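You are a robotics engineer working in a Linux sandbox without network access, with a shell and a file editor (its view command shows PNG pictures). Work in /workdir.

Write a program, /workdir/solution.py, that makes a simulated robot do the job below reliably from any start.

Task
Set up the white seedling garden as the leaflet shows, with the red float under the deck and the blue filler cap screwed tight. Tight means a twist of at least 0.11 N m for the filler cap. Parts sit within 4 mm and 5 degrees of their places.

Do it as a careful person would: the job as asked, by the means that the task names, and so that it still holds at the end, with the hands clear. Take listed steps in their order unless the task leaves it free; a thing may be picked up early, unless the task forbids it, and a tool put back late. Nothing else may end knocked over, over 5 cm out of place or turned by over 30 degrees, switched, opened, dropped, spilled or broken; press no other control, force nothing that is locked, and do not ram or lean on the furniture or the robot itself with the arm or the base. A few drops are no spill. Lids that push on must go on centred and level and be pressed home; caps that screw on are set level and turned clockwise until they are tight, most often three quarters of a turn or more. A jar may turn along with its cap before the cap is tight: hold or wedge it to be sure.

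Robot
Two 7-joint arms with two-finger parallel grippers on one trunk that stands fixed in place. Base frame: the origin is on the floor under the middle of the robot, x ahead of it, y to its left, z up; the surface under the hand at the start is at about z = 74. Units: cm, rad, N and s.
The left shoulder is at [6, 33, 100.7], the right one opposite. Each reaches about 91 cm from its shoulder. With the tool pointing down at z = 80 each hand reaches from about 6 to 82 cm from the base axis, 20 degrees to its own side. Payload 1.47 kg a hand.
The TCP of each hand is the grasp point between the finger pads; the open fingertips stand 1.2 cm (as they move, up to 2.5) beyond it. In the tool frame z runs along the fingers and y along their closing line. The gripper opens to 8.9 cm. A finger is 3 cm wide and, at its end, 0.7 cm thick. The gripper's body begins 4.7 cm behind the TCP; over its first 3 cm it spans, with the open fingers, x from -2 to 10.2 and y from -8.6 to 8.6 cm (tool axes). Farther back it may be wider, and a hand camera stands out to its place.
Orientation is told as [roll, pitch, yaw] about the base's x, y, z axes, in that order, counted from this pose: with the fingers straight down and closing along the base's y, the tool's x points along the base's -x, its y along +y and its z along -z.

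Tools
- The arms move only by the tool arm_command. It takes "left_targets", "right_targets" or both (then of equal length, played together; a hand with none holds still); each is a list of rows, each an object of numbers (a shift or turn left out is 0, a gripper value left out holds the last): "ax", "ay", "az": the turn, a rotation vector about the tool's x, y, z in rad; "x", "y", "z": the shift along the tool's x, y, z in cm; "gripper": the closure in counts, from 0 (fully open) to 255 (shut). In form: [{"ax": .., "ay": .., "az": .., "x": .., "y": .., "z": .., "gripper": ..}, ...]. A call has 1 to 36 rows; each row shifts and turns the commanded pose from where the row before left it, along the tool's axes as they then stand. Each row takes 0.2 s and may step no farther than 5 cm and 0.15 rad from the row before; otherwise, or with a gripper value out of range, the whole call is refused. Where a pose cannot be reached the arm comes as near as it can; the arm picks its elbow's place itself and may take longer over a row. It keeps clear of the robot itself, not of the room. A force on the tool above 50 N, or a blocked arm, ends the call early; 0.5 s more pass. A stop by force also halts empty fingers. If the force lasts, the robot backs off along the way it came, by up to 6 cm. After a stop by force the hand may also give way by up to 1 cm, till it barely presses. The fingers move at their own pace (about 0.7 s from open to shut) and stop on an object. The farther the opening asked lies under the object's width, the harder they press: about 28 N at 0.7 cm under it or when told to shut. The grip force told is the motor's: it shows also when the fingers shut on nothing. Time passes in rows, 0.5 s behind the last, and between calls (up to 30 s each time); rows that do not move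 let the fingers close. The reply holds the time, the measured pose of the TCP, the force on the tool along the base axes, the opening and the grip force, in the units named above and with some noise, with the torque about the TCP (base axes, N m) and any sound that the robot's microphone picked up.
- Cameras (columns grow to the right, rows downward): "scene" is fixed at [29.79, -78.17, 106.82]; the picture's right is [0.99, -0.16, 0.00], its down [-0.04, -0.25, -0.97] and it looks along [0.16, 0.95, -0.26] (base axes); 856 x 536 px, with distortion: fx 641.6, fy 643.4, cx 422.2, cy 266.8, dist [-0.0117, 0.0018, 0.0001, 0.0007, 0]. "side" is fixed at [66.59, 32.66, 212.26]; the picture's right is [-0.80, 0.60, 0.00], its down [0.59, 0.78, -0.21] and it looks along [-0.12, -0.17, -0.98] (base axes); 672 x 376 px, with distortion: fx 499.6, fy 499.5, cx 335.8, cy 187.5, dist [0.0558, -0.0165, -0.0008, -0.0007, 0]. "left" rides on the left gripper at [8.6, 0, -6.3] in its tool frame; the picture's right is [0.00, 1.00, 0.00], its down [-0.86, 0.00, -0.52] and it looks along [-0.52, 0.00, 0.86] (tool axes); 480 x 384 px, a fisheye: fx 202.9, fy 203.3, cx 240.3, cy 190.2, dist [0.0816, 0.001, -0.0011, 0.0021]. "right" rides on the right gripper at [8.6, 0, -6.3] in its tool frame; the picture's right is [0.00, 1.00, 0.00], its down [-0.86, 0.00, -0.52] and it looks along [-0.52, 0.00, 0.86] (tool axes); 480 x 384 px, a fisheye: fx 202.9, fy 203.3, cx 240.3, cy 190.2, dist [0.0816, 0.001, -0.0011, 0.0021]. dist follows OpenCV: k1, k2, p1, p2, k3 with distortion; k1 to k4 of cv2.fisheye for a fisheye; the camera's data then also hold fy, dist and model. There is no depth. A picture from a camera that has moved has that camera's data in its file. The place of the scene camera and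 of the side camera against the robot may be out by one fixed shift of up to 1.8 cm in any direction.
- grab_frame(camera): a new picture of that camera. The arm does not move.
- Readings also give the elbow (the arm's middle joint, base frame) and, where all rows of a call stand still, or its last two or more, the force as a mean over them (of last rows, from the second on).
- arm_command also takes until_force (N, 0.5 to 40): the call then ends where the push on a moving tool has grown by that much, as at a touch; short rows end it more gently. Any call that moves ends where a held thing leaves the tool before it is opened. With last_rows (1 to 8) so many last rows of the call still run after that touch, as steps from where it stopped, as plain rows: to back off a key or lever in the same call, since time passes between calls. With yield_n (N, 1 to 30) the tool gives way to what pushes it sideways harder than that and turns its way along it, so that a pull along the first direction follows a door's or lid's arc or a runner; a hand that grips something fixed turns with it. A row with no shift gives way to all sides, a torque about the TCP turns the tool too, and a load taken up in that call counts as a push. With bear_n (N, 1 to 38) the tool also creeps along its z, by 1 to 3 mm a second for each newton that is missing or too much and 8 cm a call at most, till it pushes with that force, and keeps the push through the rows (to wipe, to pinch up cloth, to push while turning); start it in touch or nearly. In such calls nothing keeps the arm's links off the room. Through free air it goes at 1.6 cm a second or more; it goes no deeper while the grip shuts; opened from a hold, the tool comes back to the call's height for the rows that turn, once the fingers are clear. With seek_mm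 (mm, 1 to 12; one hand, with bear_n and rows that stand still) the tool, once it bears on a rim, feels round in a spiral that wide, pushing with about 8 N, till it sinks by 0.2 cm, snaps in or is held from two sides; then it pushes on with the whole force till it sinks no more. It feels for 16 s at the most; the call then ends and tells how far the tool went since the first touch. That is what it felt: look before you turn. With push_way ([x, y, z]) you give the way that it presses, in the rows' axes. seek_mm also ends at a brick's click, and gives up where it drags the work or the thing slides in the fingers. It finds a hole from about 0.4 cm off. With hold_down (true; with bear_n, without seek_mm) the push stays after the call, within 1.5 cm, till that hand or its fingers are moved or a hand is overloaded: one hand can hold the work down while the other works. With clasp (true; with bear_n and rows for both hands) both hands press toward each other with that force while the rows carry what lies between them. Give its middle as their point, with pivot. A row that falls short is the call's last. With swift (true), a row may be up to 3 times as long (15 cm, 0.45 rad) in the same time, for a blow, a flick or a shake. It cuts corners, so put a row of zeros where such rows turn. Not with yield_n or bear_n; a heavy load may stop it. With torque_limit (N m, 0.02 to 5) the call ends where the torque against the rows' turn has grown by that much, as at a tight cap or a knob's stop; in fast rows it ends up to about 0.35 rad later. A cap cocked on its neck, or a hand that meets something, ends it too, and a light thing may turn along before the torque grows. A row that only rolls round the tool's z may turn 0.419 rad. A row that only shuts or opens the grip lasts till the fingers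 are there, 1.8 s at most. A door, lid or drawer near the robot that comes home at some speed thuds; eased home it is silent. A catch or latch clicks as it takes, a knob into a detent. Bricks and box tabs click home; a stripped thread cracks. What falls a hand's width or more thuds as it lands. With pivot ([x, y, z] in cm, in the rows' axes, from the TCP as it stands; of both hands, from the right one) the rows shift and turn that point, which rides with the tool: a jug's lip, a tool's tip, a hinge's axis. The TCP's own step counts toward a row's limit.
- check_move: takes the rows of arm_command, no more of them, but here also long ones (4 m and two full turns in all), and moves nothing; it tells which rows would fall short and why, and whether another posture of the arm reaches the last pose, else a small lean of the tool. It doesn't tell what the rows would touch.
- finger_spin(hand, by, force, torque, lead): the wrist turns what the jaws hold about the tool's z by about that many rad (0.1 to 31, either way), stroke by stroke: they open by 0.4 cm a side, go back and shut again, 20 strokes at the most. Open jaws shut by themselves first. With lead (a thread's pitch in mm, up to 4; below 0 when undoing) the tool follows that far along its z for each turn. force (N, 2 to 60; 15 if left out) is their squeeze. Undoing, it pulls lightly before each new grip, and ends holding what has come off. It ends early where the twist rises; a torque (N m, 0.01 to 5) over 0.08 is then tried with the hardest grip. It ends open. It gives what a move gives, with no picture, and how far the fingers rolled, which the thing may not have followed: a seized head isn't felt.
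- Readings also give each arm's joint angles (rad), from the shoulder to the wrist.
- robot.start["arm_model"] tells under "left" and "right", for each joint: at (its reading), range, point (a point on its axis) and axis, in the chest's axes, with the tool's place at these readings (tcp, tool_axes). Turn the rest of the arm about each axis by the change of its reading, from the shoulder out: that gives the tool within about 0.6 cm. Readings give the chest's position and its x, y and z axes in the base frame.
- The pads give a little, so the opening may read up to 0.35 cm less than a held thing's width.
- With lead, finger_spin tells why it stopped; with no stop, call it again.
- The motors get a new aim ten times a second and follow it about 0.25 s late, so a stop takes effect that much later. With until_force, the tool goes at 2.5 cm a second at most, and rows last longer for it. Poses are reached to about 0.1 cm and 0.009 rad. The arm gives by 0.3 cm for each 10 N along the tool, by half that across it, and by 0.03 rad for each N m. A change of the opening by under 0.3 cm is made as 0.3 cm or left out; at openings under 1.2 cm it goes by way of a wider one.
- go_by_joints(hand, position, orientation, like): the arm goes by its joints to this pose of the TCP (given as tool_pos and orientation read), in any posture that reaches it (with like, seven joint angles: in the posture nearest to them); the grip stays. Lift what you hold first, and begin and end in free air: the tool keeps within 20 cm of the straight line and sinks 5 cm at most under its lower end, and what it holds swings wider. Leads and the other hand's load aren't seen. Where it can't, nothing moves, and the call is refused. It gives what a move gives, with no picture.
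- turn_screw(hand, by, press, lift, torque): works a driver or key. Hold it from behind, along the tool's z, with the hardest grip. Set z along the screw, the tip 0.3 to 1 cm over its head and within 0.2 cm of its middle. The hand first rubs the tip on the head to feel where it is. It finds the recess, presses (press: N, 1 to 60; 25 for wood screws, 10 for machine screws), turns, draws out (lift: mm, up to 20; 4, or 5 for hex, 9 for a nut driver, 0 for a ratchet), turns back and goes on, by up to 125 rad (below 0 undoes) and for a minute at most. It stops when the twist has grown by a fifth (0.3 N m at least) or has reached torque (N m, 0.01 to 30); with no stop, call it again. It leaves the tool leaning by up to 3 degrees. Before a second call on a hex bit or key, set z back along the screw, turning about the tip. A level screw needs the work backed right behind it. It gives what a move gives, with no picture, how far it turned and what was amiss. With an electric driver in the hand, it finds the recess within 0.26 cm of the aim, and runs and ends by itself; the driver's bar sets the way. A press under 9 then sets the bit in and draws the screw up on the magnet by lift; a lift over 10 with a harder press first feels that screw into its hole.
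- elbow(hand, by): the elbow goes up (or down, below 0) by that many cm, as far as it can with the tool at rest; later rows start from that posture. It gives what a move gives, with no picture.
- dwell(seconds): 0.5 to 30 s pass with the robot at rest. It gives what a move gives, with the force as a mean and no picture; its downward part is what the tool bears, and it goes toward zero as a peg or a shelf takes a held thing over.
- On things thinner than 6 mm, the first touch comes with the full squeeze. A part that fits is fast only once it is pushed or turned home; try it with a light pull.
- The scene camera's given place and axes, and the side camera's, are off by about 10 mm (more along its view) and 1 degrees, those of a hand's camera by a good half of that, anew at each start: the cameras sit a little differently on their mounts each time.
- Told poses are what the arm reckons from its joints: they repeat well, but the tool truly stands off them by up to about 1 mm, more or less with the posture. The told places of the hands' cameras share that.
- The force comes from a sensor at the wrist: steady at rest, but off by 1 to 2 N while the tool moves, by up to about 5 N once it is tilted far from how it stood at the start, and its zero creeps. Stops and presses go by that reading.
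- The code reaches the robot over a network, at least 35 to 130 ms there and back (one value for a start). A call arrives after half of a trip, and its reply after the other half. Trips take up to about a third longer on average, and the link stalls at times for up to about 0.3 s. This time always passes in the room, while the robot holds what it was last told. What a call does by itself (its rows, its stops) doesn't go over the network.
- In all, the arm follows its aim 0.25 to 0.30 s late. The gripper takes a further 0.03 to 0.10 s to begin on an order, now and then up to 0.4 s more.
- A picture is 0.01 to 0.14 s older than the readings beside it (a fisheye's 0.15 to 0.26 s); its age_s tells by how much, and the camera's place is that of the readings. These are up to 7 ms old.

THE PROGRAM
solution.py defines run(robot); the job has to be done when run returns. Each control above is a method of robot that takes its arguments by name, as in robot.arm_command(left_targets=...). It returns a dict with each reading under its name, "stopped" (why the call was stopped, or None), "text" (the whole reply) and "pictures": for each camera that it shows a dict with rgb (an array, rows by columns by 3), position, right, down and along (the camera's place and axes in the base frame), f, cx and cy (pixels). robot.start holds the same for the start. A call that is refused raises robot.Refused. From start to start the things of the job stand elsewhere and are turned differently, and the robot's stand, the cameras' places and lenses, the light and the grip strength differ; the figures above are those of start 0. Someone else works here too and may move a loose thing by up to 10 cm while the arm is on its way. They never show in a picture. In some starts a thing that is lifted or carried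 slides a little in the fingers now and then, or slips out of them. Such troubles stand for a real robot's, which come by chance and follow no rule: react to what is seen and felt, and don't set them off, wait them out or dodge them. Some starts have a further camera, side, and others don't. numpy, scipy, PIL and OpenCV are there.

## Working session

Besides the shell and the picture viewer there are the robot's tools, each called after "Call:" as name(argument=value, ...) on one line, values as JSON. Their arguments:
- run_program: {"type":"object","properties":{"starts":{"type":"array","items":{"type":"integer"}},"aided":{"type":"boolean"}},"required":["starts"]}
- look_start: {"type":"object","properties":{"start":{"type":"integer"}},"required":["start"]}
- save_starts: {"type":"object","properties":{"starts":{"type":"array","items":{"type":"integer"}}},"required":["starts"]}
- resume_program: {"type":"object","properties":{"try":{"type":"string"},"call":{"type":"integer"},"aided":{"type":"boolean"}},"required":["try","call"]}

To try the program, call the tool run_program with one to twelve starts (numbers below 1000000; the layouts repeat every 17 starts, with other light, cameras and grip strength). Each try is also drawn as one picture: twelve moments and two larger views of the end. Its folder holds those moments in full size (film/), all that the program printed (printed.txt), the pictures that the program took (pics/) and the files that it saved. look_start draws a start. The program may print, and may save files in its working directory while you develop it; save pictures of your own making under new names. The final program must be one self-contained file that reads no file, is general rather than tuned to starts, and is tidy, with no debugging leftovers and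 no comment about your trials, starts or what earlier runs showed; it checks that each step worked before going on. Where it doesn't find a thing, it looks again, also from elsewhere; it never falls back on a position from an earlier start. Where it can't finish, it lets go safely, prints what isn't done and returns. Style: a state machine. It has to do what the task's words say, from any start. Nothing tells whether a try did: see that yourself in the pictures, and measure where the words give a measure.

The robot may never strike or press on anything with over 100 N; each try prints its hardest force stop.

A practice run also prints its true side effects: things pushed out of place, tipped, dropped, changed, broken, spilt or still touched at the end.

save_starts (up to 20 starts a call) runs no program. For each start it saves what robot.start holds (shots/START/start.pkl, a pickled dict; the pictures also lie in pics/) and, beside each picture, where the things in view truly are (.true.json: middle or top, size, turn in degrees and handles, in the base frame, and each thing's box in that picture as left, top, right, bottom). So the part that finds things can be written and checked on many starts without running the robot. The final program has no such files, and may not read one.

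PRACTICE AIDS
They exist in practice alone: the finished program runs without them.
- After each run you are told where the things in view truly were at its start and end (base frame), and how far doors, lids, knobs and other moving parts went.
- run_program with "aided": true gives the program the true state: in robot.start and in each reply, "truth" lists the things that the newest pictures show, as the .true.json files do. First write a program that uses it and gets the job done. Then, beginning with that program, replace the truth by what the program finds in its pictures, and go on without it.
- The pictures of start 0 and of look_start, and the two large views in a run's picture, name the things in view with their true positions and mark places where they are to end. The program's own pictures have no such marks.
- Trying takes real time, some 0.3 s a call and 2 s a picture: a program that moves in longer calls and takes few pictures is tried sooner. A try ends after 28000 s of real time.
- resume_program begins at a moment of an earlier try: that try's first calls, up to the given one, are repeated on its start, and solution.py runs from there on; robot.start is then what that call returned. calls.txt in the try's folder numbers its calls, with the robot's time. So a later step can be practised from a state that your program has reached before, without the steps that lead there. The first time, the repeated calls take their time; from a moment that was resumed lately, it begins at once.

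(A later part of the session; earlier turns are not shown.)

Call:
run_program(starts=[71,72], aided=true)

```text
start 71: the program ran to its end; ended at 196 s after 126 calls; force stops 0; side effects: none; picture: runs/023_start71/film.png
truly, at the start (base frame, cm): garden tank middle [67.4, -6.4, 77.5], turned -98.0 degrees; level float middle [43.9, -24.7, 78.1], turned 142.0 degrees; garden deck middle [42.6, -2.8, 75.1], turned -91.0 degrees; net cup middle [46.6, 18.3, 76.5], turned -80.0 degrees; seedling plug middle [47.7, 30.0, 76.6], turned -159.0 degrees; clear dome middle [44.0, 41.7, 76.3], turned 122.0 degrees; kale marker middle [56.0, -34.5, 77.5], turned -92.0 degrees; net cup middle [40.0, 29.0, 76.5], turned 166.0 degrees; seedling plug middle [62.2, 30.2, 76.6], turned -37.0 degrees; clear dome middle [55.5, 45.7, 76.3], turned -114.0 degrees; basil marker middle [61.0, -34.6, 77.5], turned -92.0 degrees; net cup middle [64.7, 20.0, 76.5], turned -91.0 degrees; seedling plug middle [75.8, 25.6, 76.6], turned 69.0 degrees; clear dome middle [82.6, 34.4, 76.3], turned 125.0 degrees; chard marker middle [51.0, -34.4, 77.5], turned -92.0 degrees; lamp post middle [67.6, -32.1, 83.5], turned -92.0 degrees
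truly, at the end (base frame, cm): garden tank middle [67.4, -6.4, 77.5], turned -98.0 degrees; level float middle [70.2, 5.5, 78.7], turned 89.0 degrees; garden deck middle [67.4, -6.4, 81.1], turned -98.0 degrees; net cup middle [46.6, 18.3, 76.5], turned -80.0 degrees; seedling plug middle [47.7, 30.0, 76.6], turned -159.0 degrees; clear dome middle [44.0, 41.7, 76.3], turned 122.0 degrees; kale marker middle [56.0, -34.5, 77.5], turned -92.0 degrees; net cup middle [40.0, 29.0, 76.5], turned 166.0 degrees; seedling plug middle [62.2, 30.2, 76.6], turned -37.0 degrees; clear dome middle [55.5, 45.7, 76.3], turned -114.0 degrees; basil marker middle [61.0, -34.6, 77.5], turned -92.0 degrees; net cup middle [64.7, 20.0, 76.5], turned -91.0 degrees; seedling plug middle [75.8, 25.6, 76.6], turned 69.0 degrees; clear dome middle [82.6, 34.4, 76.3], turned 125.0 degrees; chard marker middle [51.0, -34.4, 77.5], turned -92.0 degrees; lamp post middle [67.6, -32.1, 83.5], turned -92.0 degrees
No hand has a way to take the cap.
Not done: filler cap, net cup at the float's end, net cup in the middle, net cup at the cap's end, plug at the float's end, plug in the middle, plug at the cap's end, dome at the float's end, dome in the middle, dome at the cap's end, green marker, purple marker, yellow marker, post at the float's end, post at the cap's end, lamp bar

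start 72: the program ran to its end; ended at 831 s after 542 calls; force stops 0; side effects: none; picture: runs/023_start72/film.png
truly, at the start (base frame, cm): garden tank middle [62.9, 3.6, 77.5], turned -84.0 degrees; level float middle [34.9, -14.3, 78.1], turned 172.0 degrees; garden deck middle [38.8, 7.3, 75.1], turned -91.0 degrees; net cup middle [43.2, 28.5, 76.5], turned -95.0 degrees; seedling plug middle [48.7, 37.7, 76.6], turned 138.0 degrees; clear dome middle [34.6, 33.6, 76.3], turned 69.0 degrees; kale marker middle [52.9, -21.5, 77.5], turned -94.0 degrees; net cup middle [57.5, 31.0, 76.5], turned -62.0 degrees; seedling plug middle [70.3, 31.3, 76.6], turned -143.0 degrees; clear dome middle [76.3, 42.7, 76.3], turned 78.0 degrees; basil marker middle [57.9, -21.8, 77.5], turned -94.0 degrees; net cup middle [49.9, 48.8, 76.5], turned -36.0 degrees; seedling plug middle [61.9, 39.8, 76.6], turned 109.0 degrees; clear dome middle [36.4, 53.1, 76.3], turned -147.0 degrees; chard marker middle [47.9, -21.2, 77.5], turned -94.0 degrees; lamp post middle [64.7, -19.5, 83.5], turned -94.0 degrees
truly, at the end (base frame, cm): garden tank middle [62.6, 3.8, 77.5], turned -85.0 degrees; level float middle [62.8, 16.1, 78.7], turned 137.0 degrees; garden deck middle [62.7, 3.8, 81.1], turned -85.0 degrees; net cup middle [63.9, 3.9, 79.2], turned -101.0 degrees; seedling plug middle [64.5, -2.8, 79.7], turned 105.0 degrees; clear dome middle [39.1, 30.0, 76.3], turned 49.0 degrees; kale marker middle [52.9, -21.5, 77.5], turned -94.0 degrees; net cup middle [63.3, 10.6, 79.2], turned -87.0 degrees; seedling plug middle [63.3, 10.6, 79.7], turned -172.0 degrees; clear dome middle [63.9, 4.0, 83.1], turned 22.0 degrees; basil marker middle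 [57.9, -21.8, 77.5], turned -94.0 degrees; net cup middle [64.5, -2.7, 79.2], turned 44.0 degrees; seedling plug middle [63.9, 3.9, 79.7], turned 65.0 degrees; clear dome middle [64.5, -2.7, 83.1], turned 161.0 degrees; chard marker middle [47.9, -21.2, 77.5], turned -94.0 degrees; lamp post middle [64.7, -19.5, 83.5], turned -94.0 degrees
Setback: the deck isn't where it was
Setback: the left arm was stopped, or lost its load, on its way
No hand has a way to take the dome.
Not done: dome at the float's end, green marker, purple marker, yellow marker, post at the float's end, post at the cap's end, lamp bar
```

```bash
cd /workdir && ls && wc -l src/*.py && ./sum.py 023
```

```text
__pycache__
base0.py
build.sh
c1.py
dev
ed.py
fake.py
lay.py
lib.py
m1.py
m2.py
m3.py
mont.py
o1.txt
o2.txt
off.py
p004.pkl
pics
resume.py
runs
shapefit.py
shots
show.py
solution.py
src
src_020
start0
sum.py
t1.py
t2.py
t3.py
t4.py
t5.py
t6.py
t7.py
t8.py
t9.py
tr.sh
u1.py
u2.py
u3.py
u4.py
v
vis0.py
   92 src/a_head.py
   73 src/b_shape.py
   67 src/c_solid.py
  181 src/d_parts.py
  120 src/e_arm.py
  239 src/f_sight.py
  288 src/g_hand.py
  244 src/h_room.py
  114 src/i_plan.py
  388 src/j_job.py
 1806 total
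== 023_start71
  125 CHOO p33 deck right tilt 0.00: SAY No hand has a way to take the cap.
  125 FINI p33 deck right tilt 0.00: SAY Not done: filler cap, net cup at the float's end, net cup in the middle, net cup at the cap's end, plug at
== 023_start72
  93 GRAS p27 deck left tilt 0.00: SAY Setback: the deck isn't where it was
  98 SEAR p33 deck left tilt 0.00: PIN deck True [41.35 1.33 74.75] lean 0.00 e [-0. 0. 0.]
  399 CHEC p83 plug middle left tilt 0.00: DOUBT plug 1
  489 CARR p102 dome middle left tilt 0.00: ! [('heard', 'thud')]
  489 CARR p102 dome middle left tilt 0.00: SAY Setback: the left arm was stopped, or lost its load, on its way
  492 SEAR p108 dome middle left tilt 0.00: PIN dome True [63.56 3.97 82.65] lean 0.00
  541 CHOO p114 dome middle left tilt 0.15: SAY No hand has a way to take the dome.
  541 FINI p114 dome middle left tilt 0.15: SAY Not done: dome at the float's end, green marker, purple marker, yellow marker, post at the float's end, po
```

```bash
cd /workdir && cat src/a_head.py src/d_parts.py src/i_plan.py
```

```text
"""Assemble the seedling garden as its leaflet shows.

A state machine takes the leaflet's steps in order: float, deck, filler cap, net cups, plugs,
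domes, markers, posts, lamp bar. Parts are found and measured by fitting their shapes to the
hand cameras' pictures, and each step is checked before the next begins. Units: cm, rad, N.
"""
from collections import namedtuple
from contextlib import suppress
from copy import copy
from itertools import islice, product

import cv2
import numpy as np
from scipy import ndimage
from scipy.sparse.csgraph import dijkstra
from scipy.spatial.transform import Rotation

TABLE = 74.0
UP = np.array([0.0, 0.0, 1.0])
TOOL_DOWN = np.diag([-1.0, 1.0, -1.0])
HANDS = ("left", "right")


class Setback(Exception):
    """A step went wrong in a way that another attempt may mend."""


class Unreachable(Setback):
    """An arm has no clear posture or way for a move; it hasn't moved."""


# ---------------------------------------------------------------- poses (4 x 4 matrices)

def turn(vector):
    """The rotation matrix of a rotation vector."""
    return cv2.Rodrigues(np.asarray(vector, float))[0]


def turn_of(matrix):
    """The rotation vector of a rotation matrix or pose."""
    return Rotation.from_matrix(matrix[:3, :3]).as_rotvec()


def pose(position=(0, 0, 0), rotation=None):
    out = np.eye(4)
    out[:3, 3] = position
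    if rotation is not None:
        out[:3, :3] = rotation
    return out


def upright(x, y, z, yaw=0.0):
    return pose((x, y, z), turn((0, 0, yaw)))


def nudge(six):
    """The pose of three shifts and a rotation vector."""
    return pose(six[:3], turn(six[3:]))


def inverse(frame):
    return pose(-frame[:3, :3].T @ frame[:3, 3], frame[:3, :3].T)


def carry(frame, points):
    return np.asarray(points, float) @ frame[:3, :3].T + frame[:3, 3]


def raised(frame, height):
    return pose((0, 0, height)) @ frame


def yaw_of(frame):
    return float(np.arctan2(-frame[0, 1], frame[1, 1]))


def lean_of(frame):
    return float(np.arccos(np.clip(frame[2, 2], -1, 1)))


def wrap(angle, period=2 * np.pi):
    return (angle + period / 2) % period - period / 2


def norm(vectors):
    return np.linalg.norm(vectors, axis=-1)


def unit(vectors):
    return vectors / (norm(vectors)[..., None] + 1e-12)



# ---------------------------------------------------------------- the parts

# Colours as log(red / green), log(green / blue) and 0.3 log(brightness), less the table's.
COLOURS = {
    "white": (-0.23, -0.28, 0.1), "slate": (-0.37, -0.25, -0.14), "black": (-0.17, -0.24, -0.45),
    "brown": (0.13, 0.15, -0.42), "clear": (-0.17, -0.2, 0.07), "red": (1.0, -0.12, -0.17),
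    "blue": (-0.7, -0.84, -0.05), "green": (-0.57, 0.38, -0.12), "purple": (0.1, -0.75, -0.15),
    "yellow": (0.0, 1.15, -0.08), "steel": (-0.2, -0.22, 0.0)}

# The fingertips reach down to point and close over width, starting from opening. At yaw 0
# they close along the part's y. A grip with a cost is a second choice.
Grip = namedtuple("Grip", "point yaw width opening cost", defaults=(0,))
# A kind looks the same in so many places in one turn about its z; ROUND stands for any turn.
# It can rest on a floor when turned about its y by any of its leans.
Kind = namedtuple("Kind", "name solids edges places grips leans", defaults=(1, (), (0,)))
ROUND, LYING, INVERTED = 24, np.pi / 2, np.pi

HOLE_XS, HOLE_Y, RAIL_Y = (-6.8, 0.0, 6.8), 1.2, -3.8
STEM_X, NECK_X, SOCKET_X = -12.2, 12.2, 16.3
PLATE, RAIL_TOP, NECK_TOP = 0.4, 1.9, 2.2
FLOOR, LEDGE, RIM, SOCKET_TOP = 0.55, 6.0, 7.0, 6.5

TANK = Kind(
    "tank",
    [block(30, 11, RIM, RIM, colour="white"), block(30, 11, 0, FLOOR),
     peg(1.6, FLOOR, 2.0, STEM_X, HOLE_Y)]
    + [block(29.6, 0.7, 0, RIM, y=y) for y in (-5.15, 5.15)]
    + [block(0.7, 10.6, 0, RIM, x) for x in (-14.65, 14.65)]
    + [peg(1.37, 0, SOCKET_TOP, x) for x in (-SOCKET_X, SOCKET_X)],
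    [prism("white", oblong(30, 11, corner=0.4), 0, RIM),
     prism("slate", circle(1.6, STEM_X, HOLE_Y, 24), 0.5, 2.0, spacing=0.2)]
    + [prism("white", circle(1.37, x, 0, 24), 0, SOCKET_TOP) for x in (-SOCKET_X, SOCKET_X)])

DECK = Kind(
    "deck",
    [block(29.3, 10.3, 0, PLATE, colour="slate"), block(18.6, 1.25, PLATE, RAIL_TOP, y=RAIL_Y),
     peg(1.45, PLATE, NECK_TOP, NECK_X, HOLE_Y)],
    [prism("slate", oblong(29.3, 10.3), 0, PLATE),
     prism("slate", circle(0.7, STEM_X, HOLE_Y, 16), 0, PLATE, hole=True),
     painted("black", circle(1.05, NECK_X, HOLE_Y, 24), NECK_TOP)]
    + [prism("slate", circle(2.15, x, HOLE_Y), 0, PLATE, hole=True) for x in HOLE_XS]
    + [painted("black", oblong(2.55, 0.6, x, RAIL_Y), RAIL_TOP) for x in HOLE_XS],
    grips=[Grip((x, RAIL_Y, 1.2), yaw, 1.25, 3.0, 0.1 * abs(x)) for x in (0, -3.4, 3.4)
           for yaw in (0, np.pi)])

FLOAT = Kind(
    "float", [peg(1.2, 0, 1.75, colour="red"), peg(0.3, 1.75, 8.1, colour="red")],
    [lathe("red", [(1.2, 0), (1.2, 1.75)]), lathe("red", [(0.3, 1.75), (0.3, 8.1)], spacing=0.25)],
    ROUND, [Grip((0, 0, 5.9), 0, 0.6, 2.6)], (0, LYING, 1.71))

CAP = Kind(
    "cap", [peg(1.76, 0, 1.77, colour="blue")], [lathe("blue", [(1.76, 0), (1.76, 1.77)])],
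    ROUND, [Grip((0, 0, 0.7), 0, 3.5, 5.2)], (0, LYING, INVERTED))

CUP = Kind(
    "net cup",
    [peg(1.6, 0, 3.75, colour="black"), peg(1.9, 2.4, 3.75), peg(2.55, 3.75, 4.1, colour="black"),
     peg(2.15, 4.1, 5.0)],
    [lathe("black", [(1.55, 0), (2.05, 3.75)]), lathe("black", [(2.55, 3.75), (2.55, 4.1)]),
     lathe("black", [(2.22, 4.1), (2.12, 5.0)])],
    ROUND, [Grip((0, 0, 3.1), 0, 5.0, 6.6), Grip((0, 0, 4.3), 0, 4.35, 5.9, 8)],
    (0, 1.31, INVERTED))

PLUG = Kind(
    "plug", [peg(1.33, 0, 3.5, colour="brown"), peg(1.58, 3.5, 5.2, colour="brown"),
             peg(1.0, 5.8, 6.6, colour="green")],
    [lathe("brown", [(1.25, 0), (1.65, 5.15)])],
    ROUND, [Grip((0, 0, 4.2), 0, 3.3, 4.9)], (0, 1.49, INVERTED))

DOME = Kind(
    "dome", [peg(2.5, 0, 4.5, colour="clear")],
    [lathe("clear", [(2.53, 0), (2.5, 3.7), (2.25, 4.1), (1.7, 4.5), (0.8, 4.6)]),
     prism("clear", circle(2.4), 0, 0.05, hole=True)],
    ROUND, [Grip((0, 0, 1.8), 0, 5.0, 6.6)], (0, LYING, INVERTED))

MARKERS = [Kind(
    colour + " marker", [block(0.3, 2.4, 0, 4.6, colour=colour)],
    [prism(colour, oblong(0.3, 2.4), 0, 4.6, spacing=0.2)],
    2, [Grip((0, 0, 2.6), 0, 2.4, 3.8)], (LYING,)) for colour in ("green", "purple", "yellow")]

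POST = Kind(
    "post", [peg(0.7, 0, 17, colour="steel")], [lathe(None, [(0.68, 0), (0.68, 17)])],
    ROUND, [Grip((0, 0, 13.5), 0, 1.4, 3.2)], (LYING,))

BAR = Kind(
    "lamp bar",
    [block(36.4, 4.2, 2.2, 2.2, colour="white"), block(33, 4.2, 1.7, 2.75)]
    + [peg(1.85, 0, 2.75, x) for x in (-SOCKET_X, SOCKET_X)],
    [prism("white", oblong(36.4, 4.2, corner=1.9), 1.7, 2.75)]
    + [prism("slate", circle(1.8, x, 0, 24), 0, 1.7) for x in (-SOCKET_X, SOCKET_X)],
    2, [Grip((x, 0, 1.5), 0, 4.2, 5.2, 0.1 * abs(x)) for x in (0, -3.4, 3.4)])

# The rack's y runs from its markers to its posts.
RACK_MARKERS, RACK_POSTS = (0.0, 5.0, -5.0), ((-2.62, 11.7), (2.62, 11.7))
RACK = Kind(
    "rack",
    [block(9.9, 18, 0, 1.1, y=2.55), block(9.9, 3.9, 0, 3.8, y=11.7)]
    + [block(4.7, 1.25, 1.1, 2.4, y=y) for y in RACK_MARKERS],
    [painted(None, oblong(9.9, 18, y=2.55), 1.1), painted(None, oblong(9.9, 3.9, y=11.7), 3.8)]
    + [painted(None, oblong(4.7, 1.25, y=y), 2.4) for y in RACK_MARKERS]
    + [painted("brown", circle(0.72, x, y, 16), 3.8) for x, y in RACK_POSTS])

# A leaflet leans back, toward its stand's y.
STAND = Kind("leaflet", [block(40, 13, 0, 4, y=10)] + [
    block(length, 6, 0, 0, length / 2 - 21.15, 3.2, "white") for length in (6, 30)], [])
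SHEET = Kind("sheet", [block(42.3, 0.6, 0, 30.2, y=0.3)],
             [prism("white", oblong(42.3, 0.6, y=0.3), 0, 30.2, spacing=0.8)])
SHEET_ON_STAND = pose(rotation=turn((-0.49, 0, 0)))


def resting(kind, lean, floor):
    """The pose in which a thing of the kind lies on a floor at the given lean."""
    rotation = turn((0, lean, 0))
    heights = [edges.points @ rotation[2] for edges in kind.edges] if lean else [[0]]
    return pose((0, 0, floor - min(map(min, heights))), rotation)


class Thing:
    """Something in the room. It rides on its base, a thing or a hand, if it has one."""

    def __init__(self, kind, frame=np.eye(4), base=None):
        self.kind, self.name = kind, kind.name
        self.base, self.riders, self.local = None, [], frame
        self.mount(base, frame)

    @property
    def frame(self):
        return self.base.frame @ self.local if self.base else self.local

    @frame.setter
    def frame(self, frame):
        self.local = inverse(self.base.frame) @ frame if self.base else frame

    @property
    def middle(self):
        points = beads(self.kind.solids)[:, :3]
        return carry(self.frame, (points.min(axis=0) + points.max(axis=0)) / 2)

    @property
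    def floor(self):
        """The height of its lowest edge."""
        return min(carry(self.frame, edges.points)[:, 2].min() for edges in self.kind.edges)

    def mount(self, base, local=None):
        """Let it ride on another base, or on none, where it is or at the given place on it."""
        frame = self.frame
        if self.base:
            self.base.riders.remove(self)
        if base:
            base.riders.append(self)
        self.base = base
        self.frame = frame
        if local is not None:
            self.local = local

    def root(self):
        return self.base.root() if isinstance(self.base, Thing) else self

    def group(self):
        """The thing and all that rides on it."""
        return [self] + [thing for rider in self.riders for thing in rider.group()]

    def solids(self, origin=np.eye(4)):
        """The solids of its group, as seen from the given frame."""
        return [solid for thing in self.group()
                for solid in placed(inverse(origin) @ thing.frame, thing.kind.solids)]


def loaded_rack():
    rack = Thing(RACK)
    for kind, y in zip(MARKERS, RACK_MARKERS):
        Thing(kind, upright(0, y, 1.2, np.pi / 2), rack)
    for x, y in RACK_POSTS:
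        Thing(POST, pose((x, y, 1.0)), rack)
    return rack


def leaflet():
    return Thing(SHEET, SHEET_ON_STAND, Thing(STAND)).base



# ---------------------------------------------------------------- the leaflet's steps

# A part goes to its seat on the part of an earlier step, its base. It comes in from lead above
# the seat. It is pressed home with push, after feeling round by seek if it lands on a rim. Where
# the fingers don't fit it is let go at drop above the seat, and from up to fall if it has slid.
# A long part hides its base from the hand's camera.
Step = namedtuple("Step", "name kind base seat lead push seek drop fall long",
                  defaults=(0, 0, 0, 0, False))
PLACES = ("at the float's end", "in the middle", "at the cap's end")


def in_holes(kind, z, lead, **options):
    return [Step(f"{kind.name} {place}", kind, "deck", pose((x, HOLE_Y, z)), lead, **options)
            for place, x in zip(PLACES, HOLE_XS)]


STAGES = [
    [Step("float", FLOAT, "tank", pose((STEM_X, HOLE_Y, FLOOR)), 1.7, drop=0.1, fall=1.5)],
    [Step("deck", DECK, "tank", pose((0, 0, LEDGE)), 2.7, push=6, long=True)],
    [Step("filler cap", CAP, "deck", pose((NECK_X, HOLE_Y, 0.65)), 1.6, push=7, seek=4, drop=0.7)],
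    in_holes(CUP, PLATE - 3.75, 3.75, drop=0.8, fall=3.0),
    in_holes(PLUG, PLATE - 3.35, 4.6, drop=0.7, fall=6.0),
    in_holes(DOME, PLATE + 0.4, 3.0, push=7, seek=4),
    [Step(kind.name, kind, "deck", upright(x, RAIL_Y, 0.7, np.pi / 2), 1.2, push=5)
     for kind, x in zip(MARKERS, HOLE_XS)],
    [Step(f"post {place}", POST, "tank", pose((x, 0, 3.0)), 3.5, push=8, seek=4)
     for place, x in zip(PLACES[::2], (-SOCKET_X, SOCKET_X))],
    [Step("lamp bar", BAR, "tank", pose((0, 0, 18.3)), 1.7, push=8, seek=4, long=True)]]


def aside(kind, spot, lean):
    """A step of no stage, that puts a part down on the table so that it can be gripped anew."""
    seat = upright(*spot[:2, 3], 0, yaw_of(spot)) @ resting(kind, lean, TABLE)
    return Step(kind.name, kind, None, seat, 0, drop=0.1, fall=5.0)


# ---------------------------------------------------------------- choosing a grip

# A tool that is tilted about its closing line reaches farther, and can stand a lying part up.
# Above zero the camera is on top.
TILTS = (0.0, 0.15, -0.15, 0.3, -0.3, 0.45, -0.45, 0.6, 0.78)
RIGHTING_TILTS = (0.0, 0.3, -0.3, 0.6, -0.6, 0.8, 1.0, 1.15)
PICK_RISE, RELEASE_ROOM, TOPPLED = 9.0, 0.8, 0.6

# hold is the tool's pose in the part's frame.
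Plan = namedtuple("Plan", "cost hand grip hold")
# A straight way down to a part, or a seat, at frame; joints is the posture at its top.
Way = namedtuple("Way", "cost frame joints")


def hold_of(grip, tilt):
    """The tool's pose with the fingers' lowest corner at the grip's point."""
    heading = turn(grip.yaw * UP)
    rotation = heading @ turn((0, tilt, 0)) @ TOOL_DOWN
    tip = grip.point + heading @ (-0.85 * np.sin(tilt), 0, 1.5 * abs(np.sin(tilt)))
    return pose(tip - fingertip(grip.width) * rotation[:, 2], rotation)


def holds_for(part):
    """The costs, grips and holds with which a part can be taken as it stands or lies."""
    if lean_of(part.frame) < TOPPLED:
        return [(3 * abs(tilt) + grip.cost, grip, hold_of(grip, tilt))
                for tilt in TILTS for grip in part.kind.grips]
    grip, holds = part.kind.grips[0], []
    waist = carry(part.frame, grip.point + 0.8 * UP)
    depth = np.clip(waist[2] - part.floor - 0.25, -0.1, 1.2)
    heading = np.arctan2(part.frame[1, 2], part.frame[0, 2])
    for tilt, yaw in product(RIGHTING_TILTS if depth > 0.1 else [0], (heading, heading + np.pi)):
        hold = inverse(part.frame) @ hold_of(grip._replace(point=waist - depth * UP, yaw=yaw), tilt)
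        holds.append((abs(tilt) + 1.5 * np.arccos(np.clip(-hold[2, 2], -1, 1)) ** 2, grip, hold))
    return sorted(holds, key=lambda option: option[0])


def best_way(hand, frames, hold, rise, openings, obstacles):
    """The best of the frames, all alike, at which the hand can come down with the hold."""
    strokes = [[raised(frame @ hold, share * rise) for share in (1, 0.6, 0.3, 0)] for frame in frames]
    spheres = np.vstack([PALM_BEADS] + [finger_beads(opening) for opening in openings])
    costs, joints = hand.postures(strokes, Bodies(obstacles), spheres)
    best = np.argmin(costs)
    return Way(costs[best], frames[best], joints[best])


def spins(count):
    return [upright(0, 0, 0, 2 * np.pi * k / count) for k in range(count)]


def way_to_part(plan, part, obstacles):
    places = part.kind.places if abs(part.frame[2, 2]) > np.cos(TOPPLED) else 1
    return best_way(plan.hand, [part.frame @ spin for spin in spins(places)], plan.hold, PICK_RISE,
                    (plan.grip.opening, plan.grip.width), obstacles)


def way_to_seat(plan, step, seat, obstacles):
    rise = max(step.lead + 3, step.drop + 2, TABLE + RIM + 3 - seat[2, 3]) - step.drop
    places = step.kind.places if lean_of(seat) < TOPPLED else ROUND
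    frames = [pose(seat[:3, 3] + step.drop * UP) @ spin @ pose(rotation=seat[:3, :3])
              for spin in spins(places)]
    return best_way(plan.hand, frames, plan.hold, rise, (plan.grip.width + RELEASE_ROOM,), obstacles)


def plan_for(room, part, step, seat):
    """The hand and hold that serve best both to take the part and to seat it, or None."""
    best = Plan(np.inf, None, None, None)
    obstacles = {hand: room.obstacles(hand, [part], later=True) for hand in room.hands}
    for (cost, grip, hold), hand in product(holds_for(part), room.hands):
        plan = Plan(cost + max(0, -hand.arm.sign * part.frame[1, 3]) / 20, hand, grip, hold)
        if plan.cost + 0.5 < best.cost:
            plan = plan._replace(cost=plan.cost + way_to_part(plan, part, obstacles[hand]).cost)
        if plan.cost + 0.5 < best.cost:
            plan = plan._replace(cost=plan.cost + way_to_seat(plan, step, seat, obstacles[hand]).cost)
            best = min(best, plan, key=lambda plan: plan.cost)
    return best if best.hand else None
```

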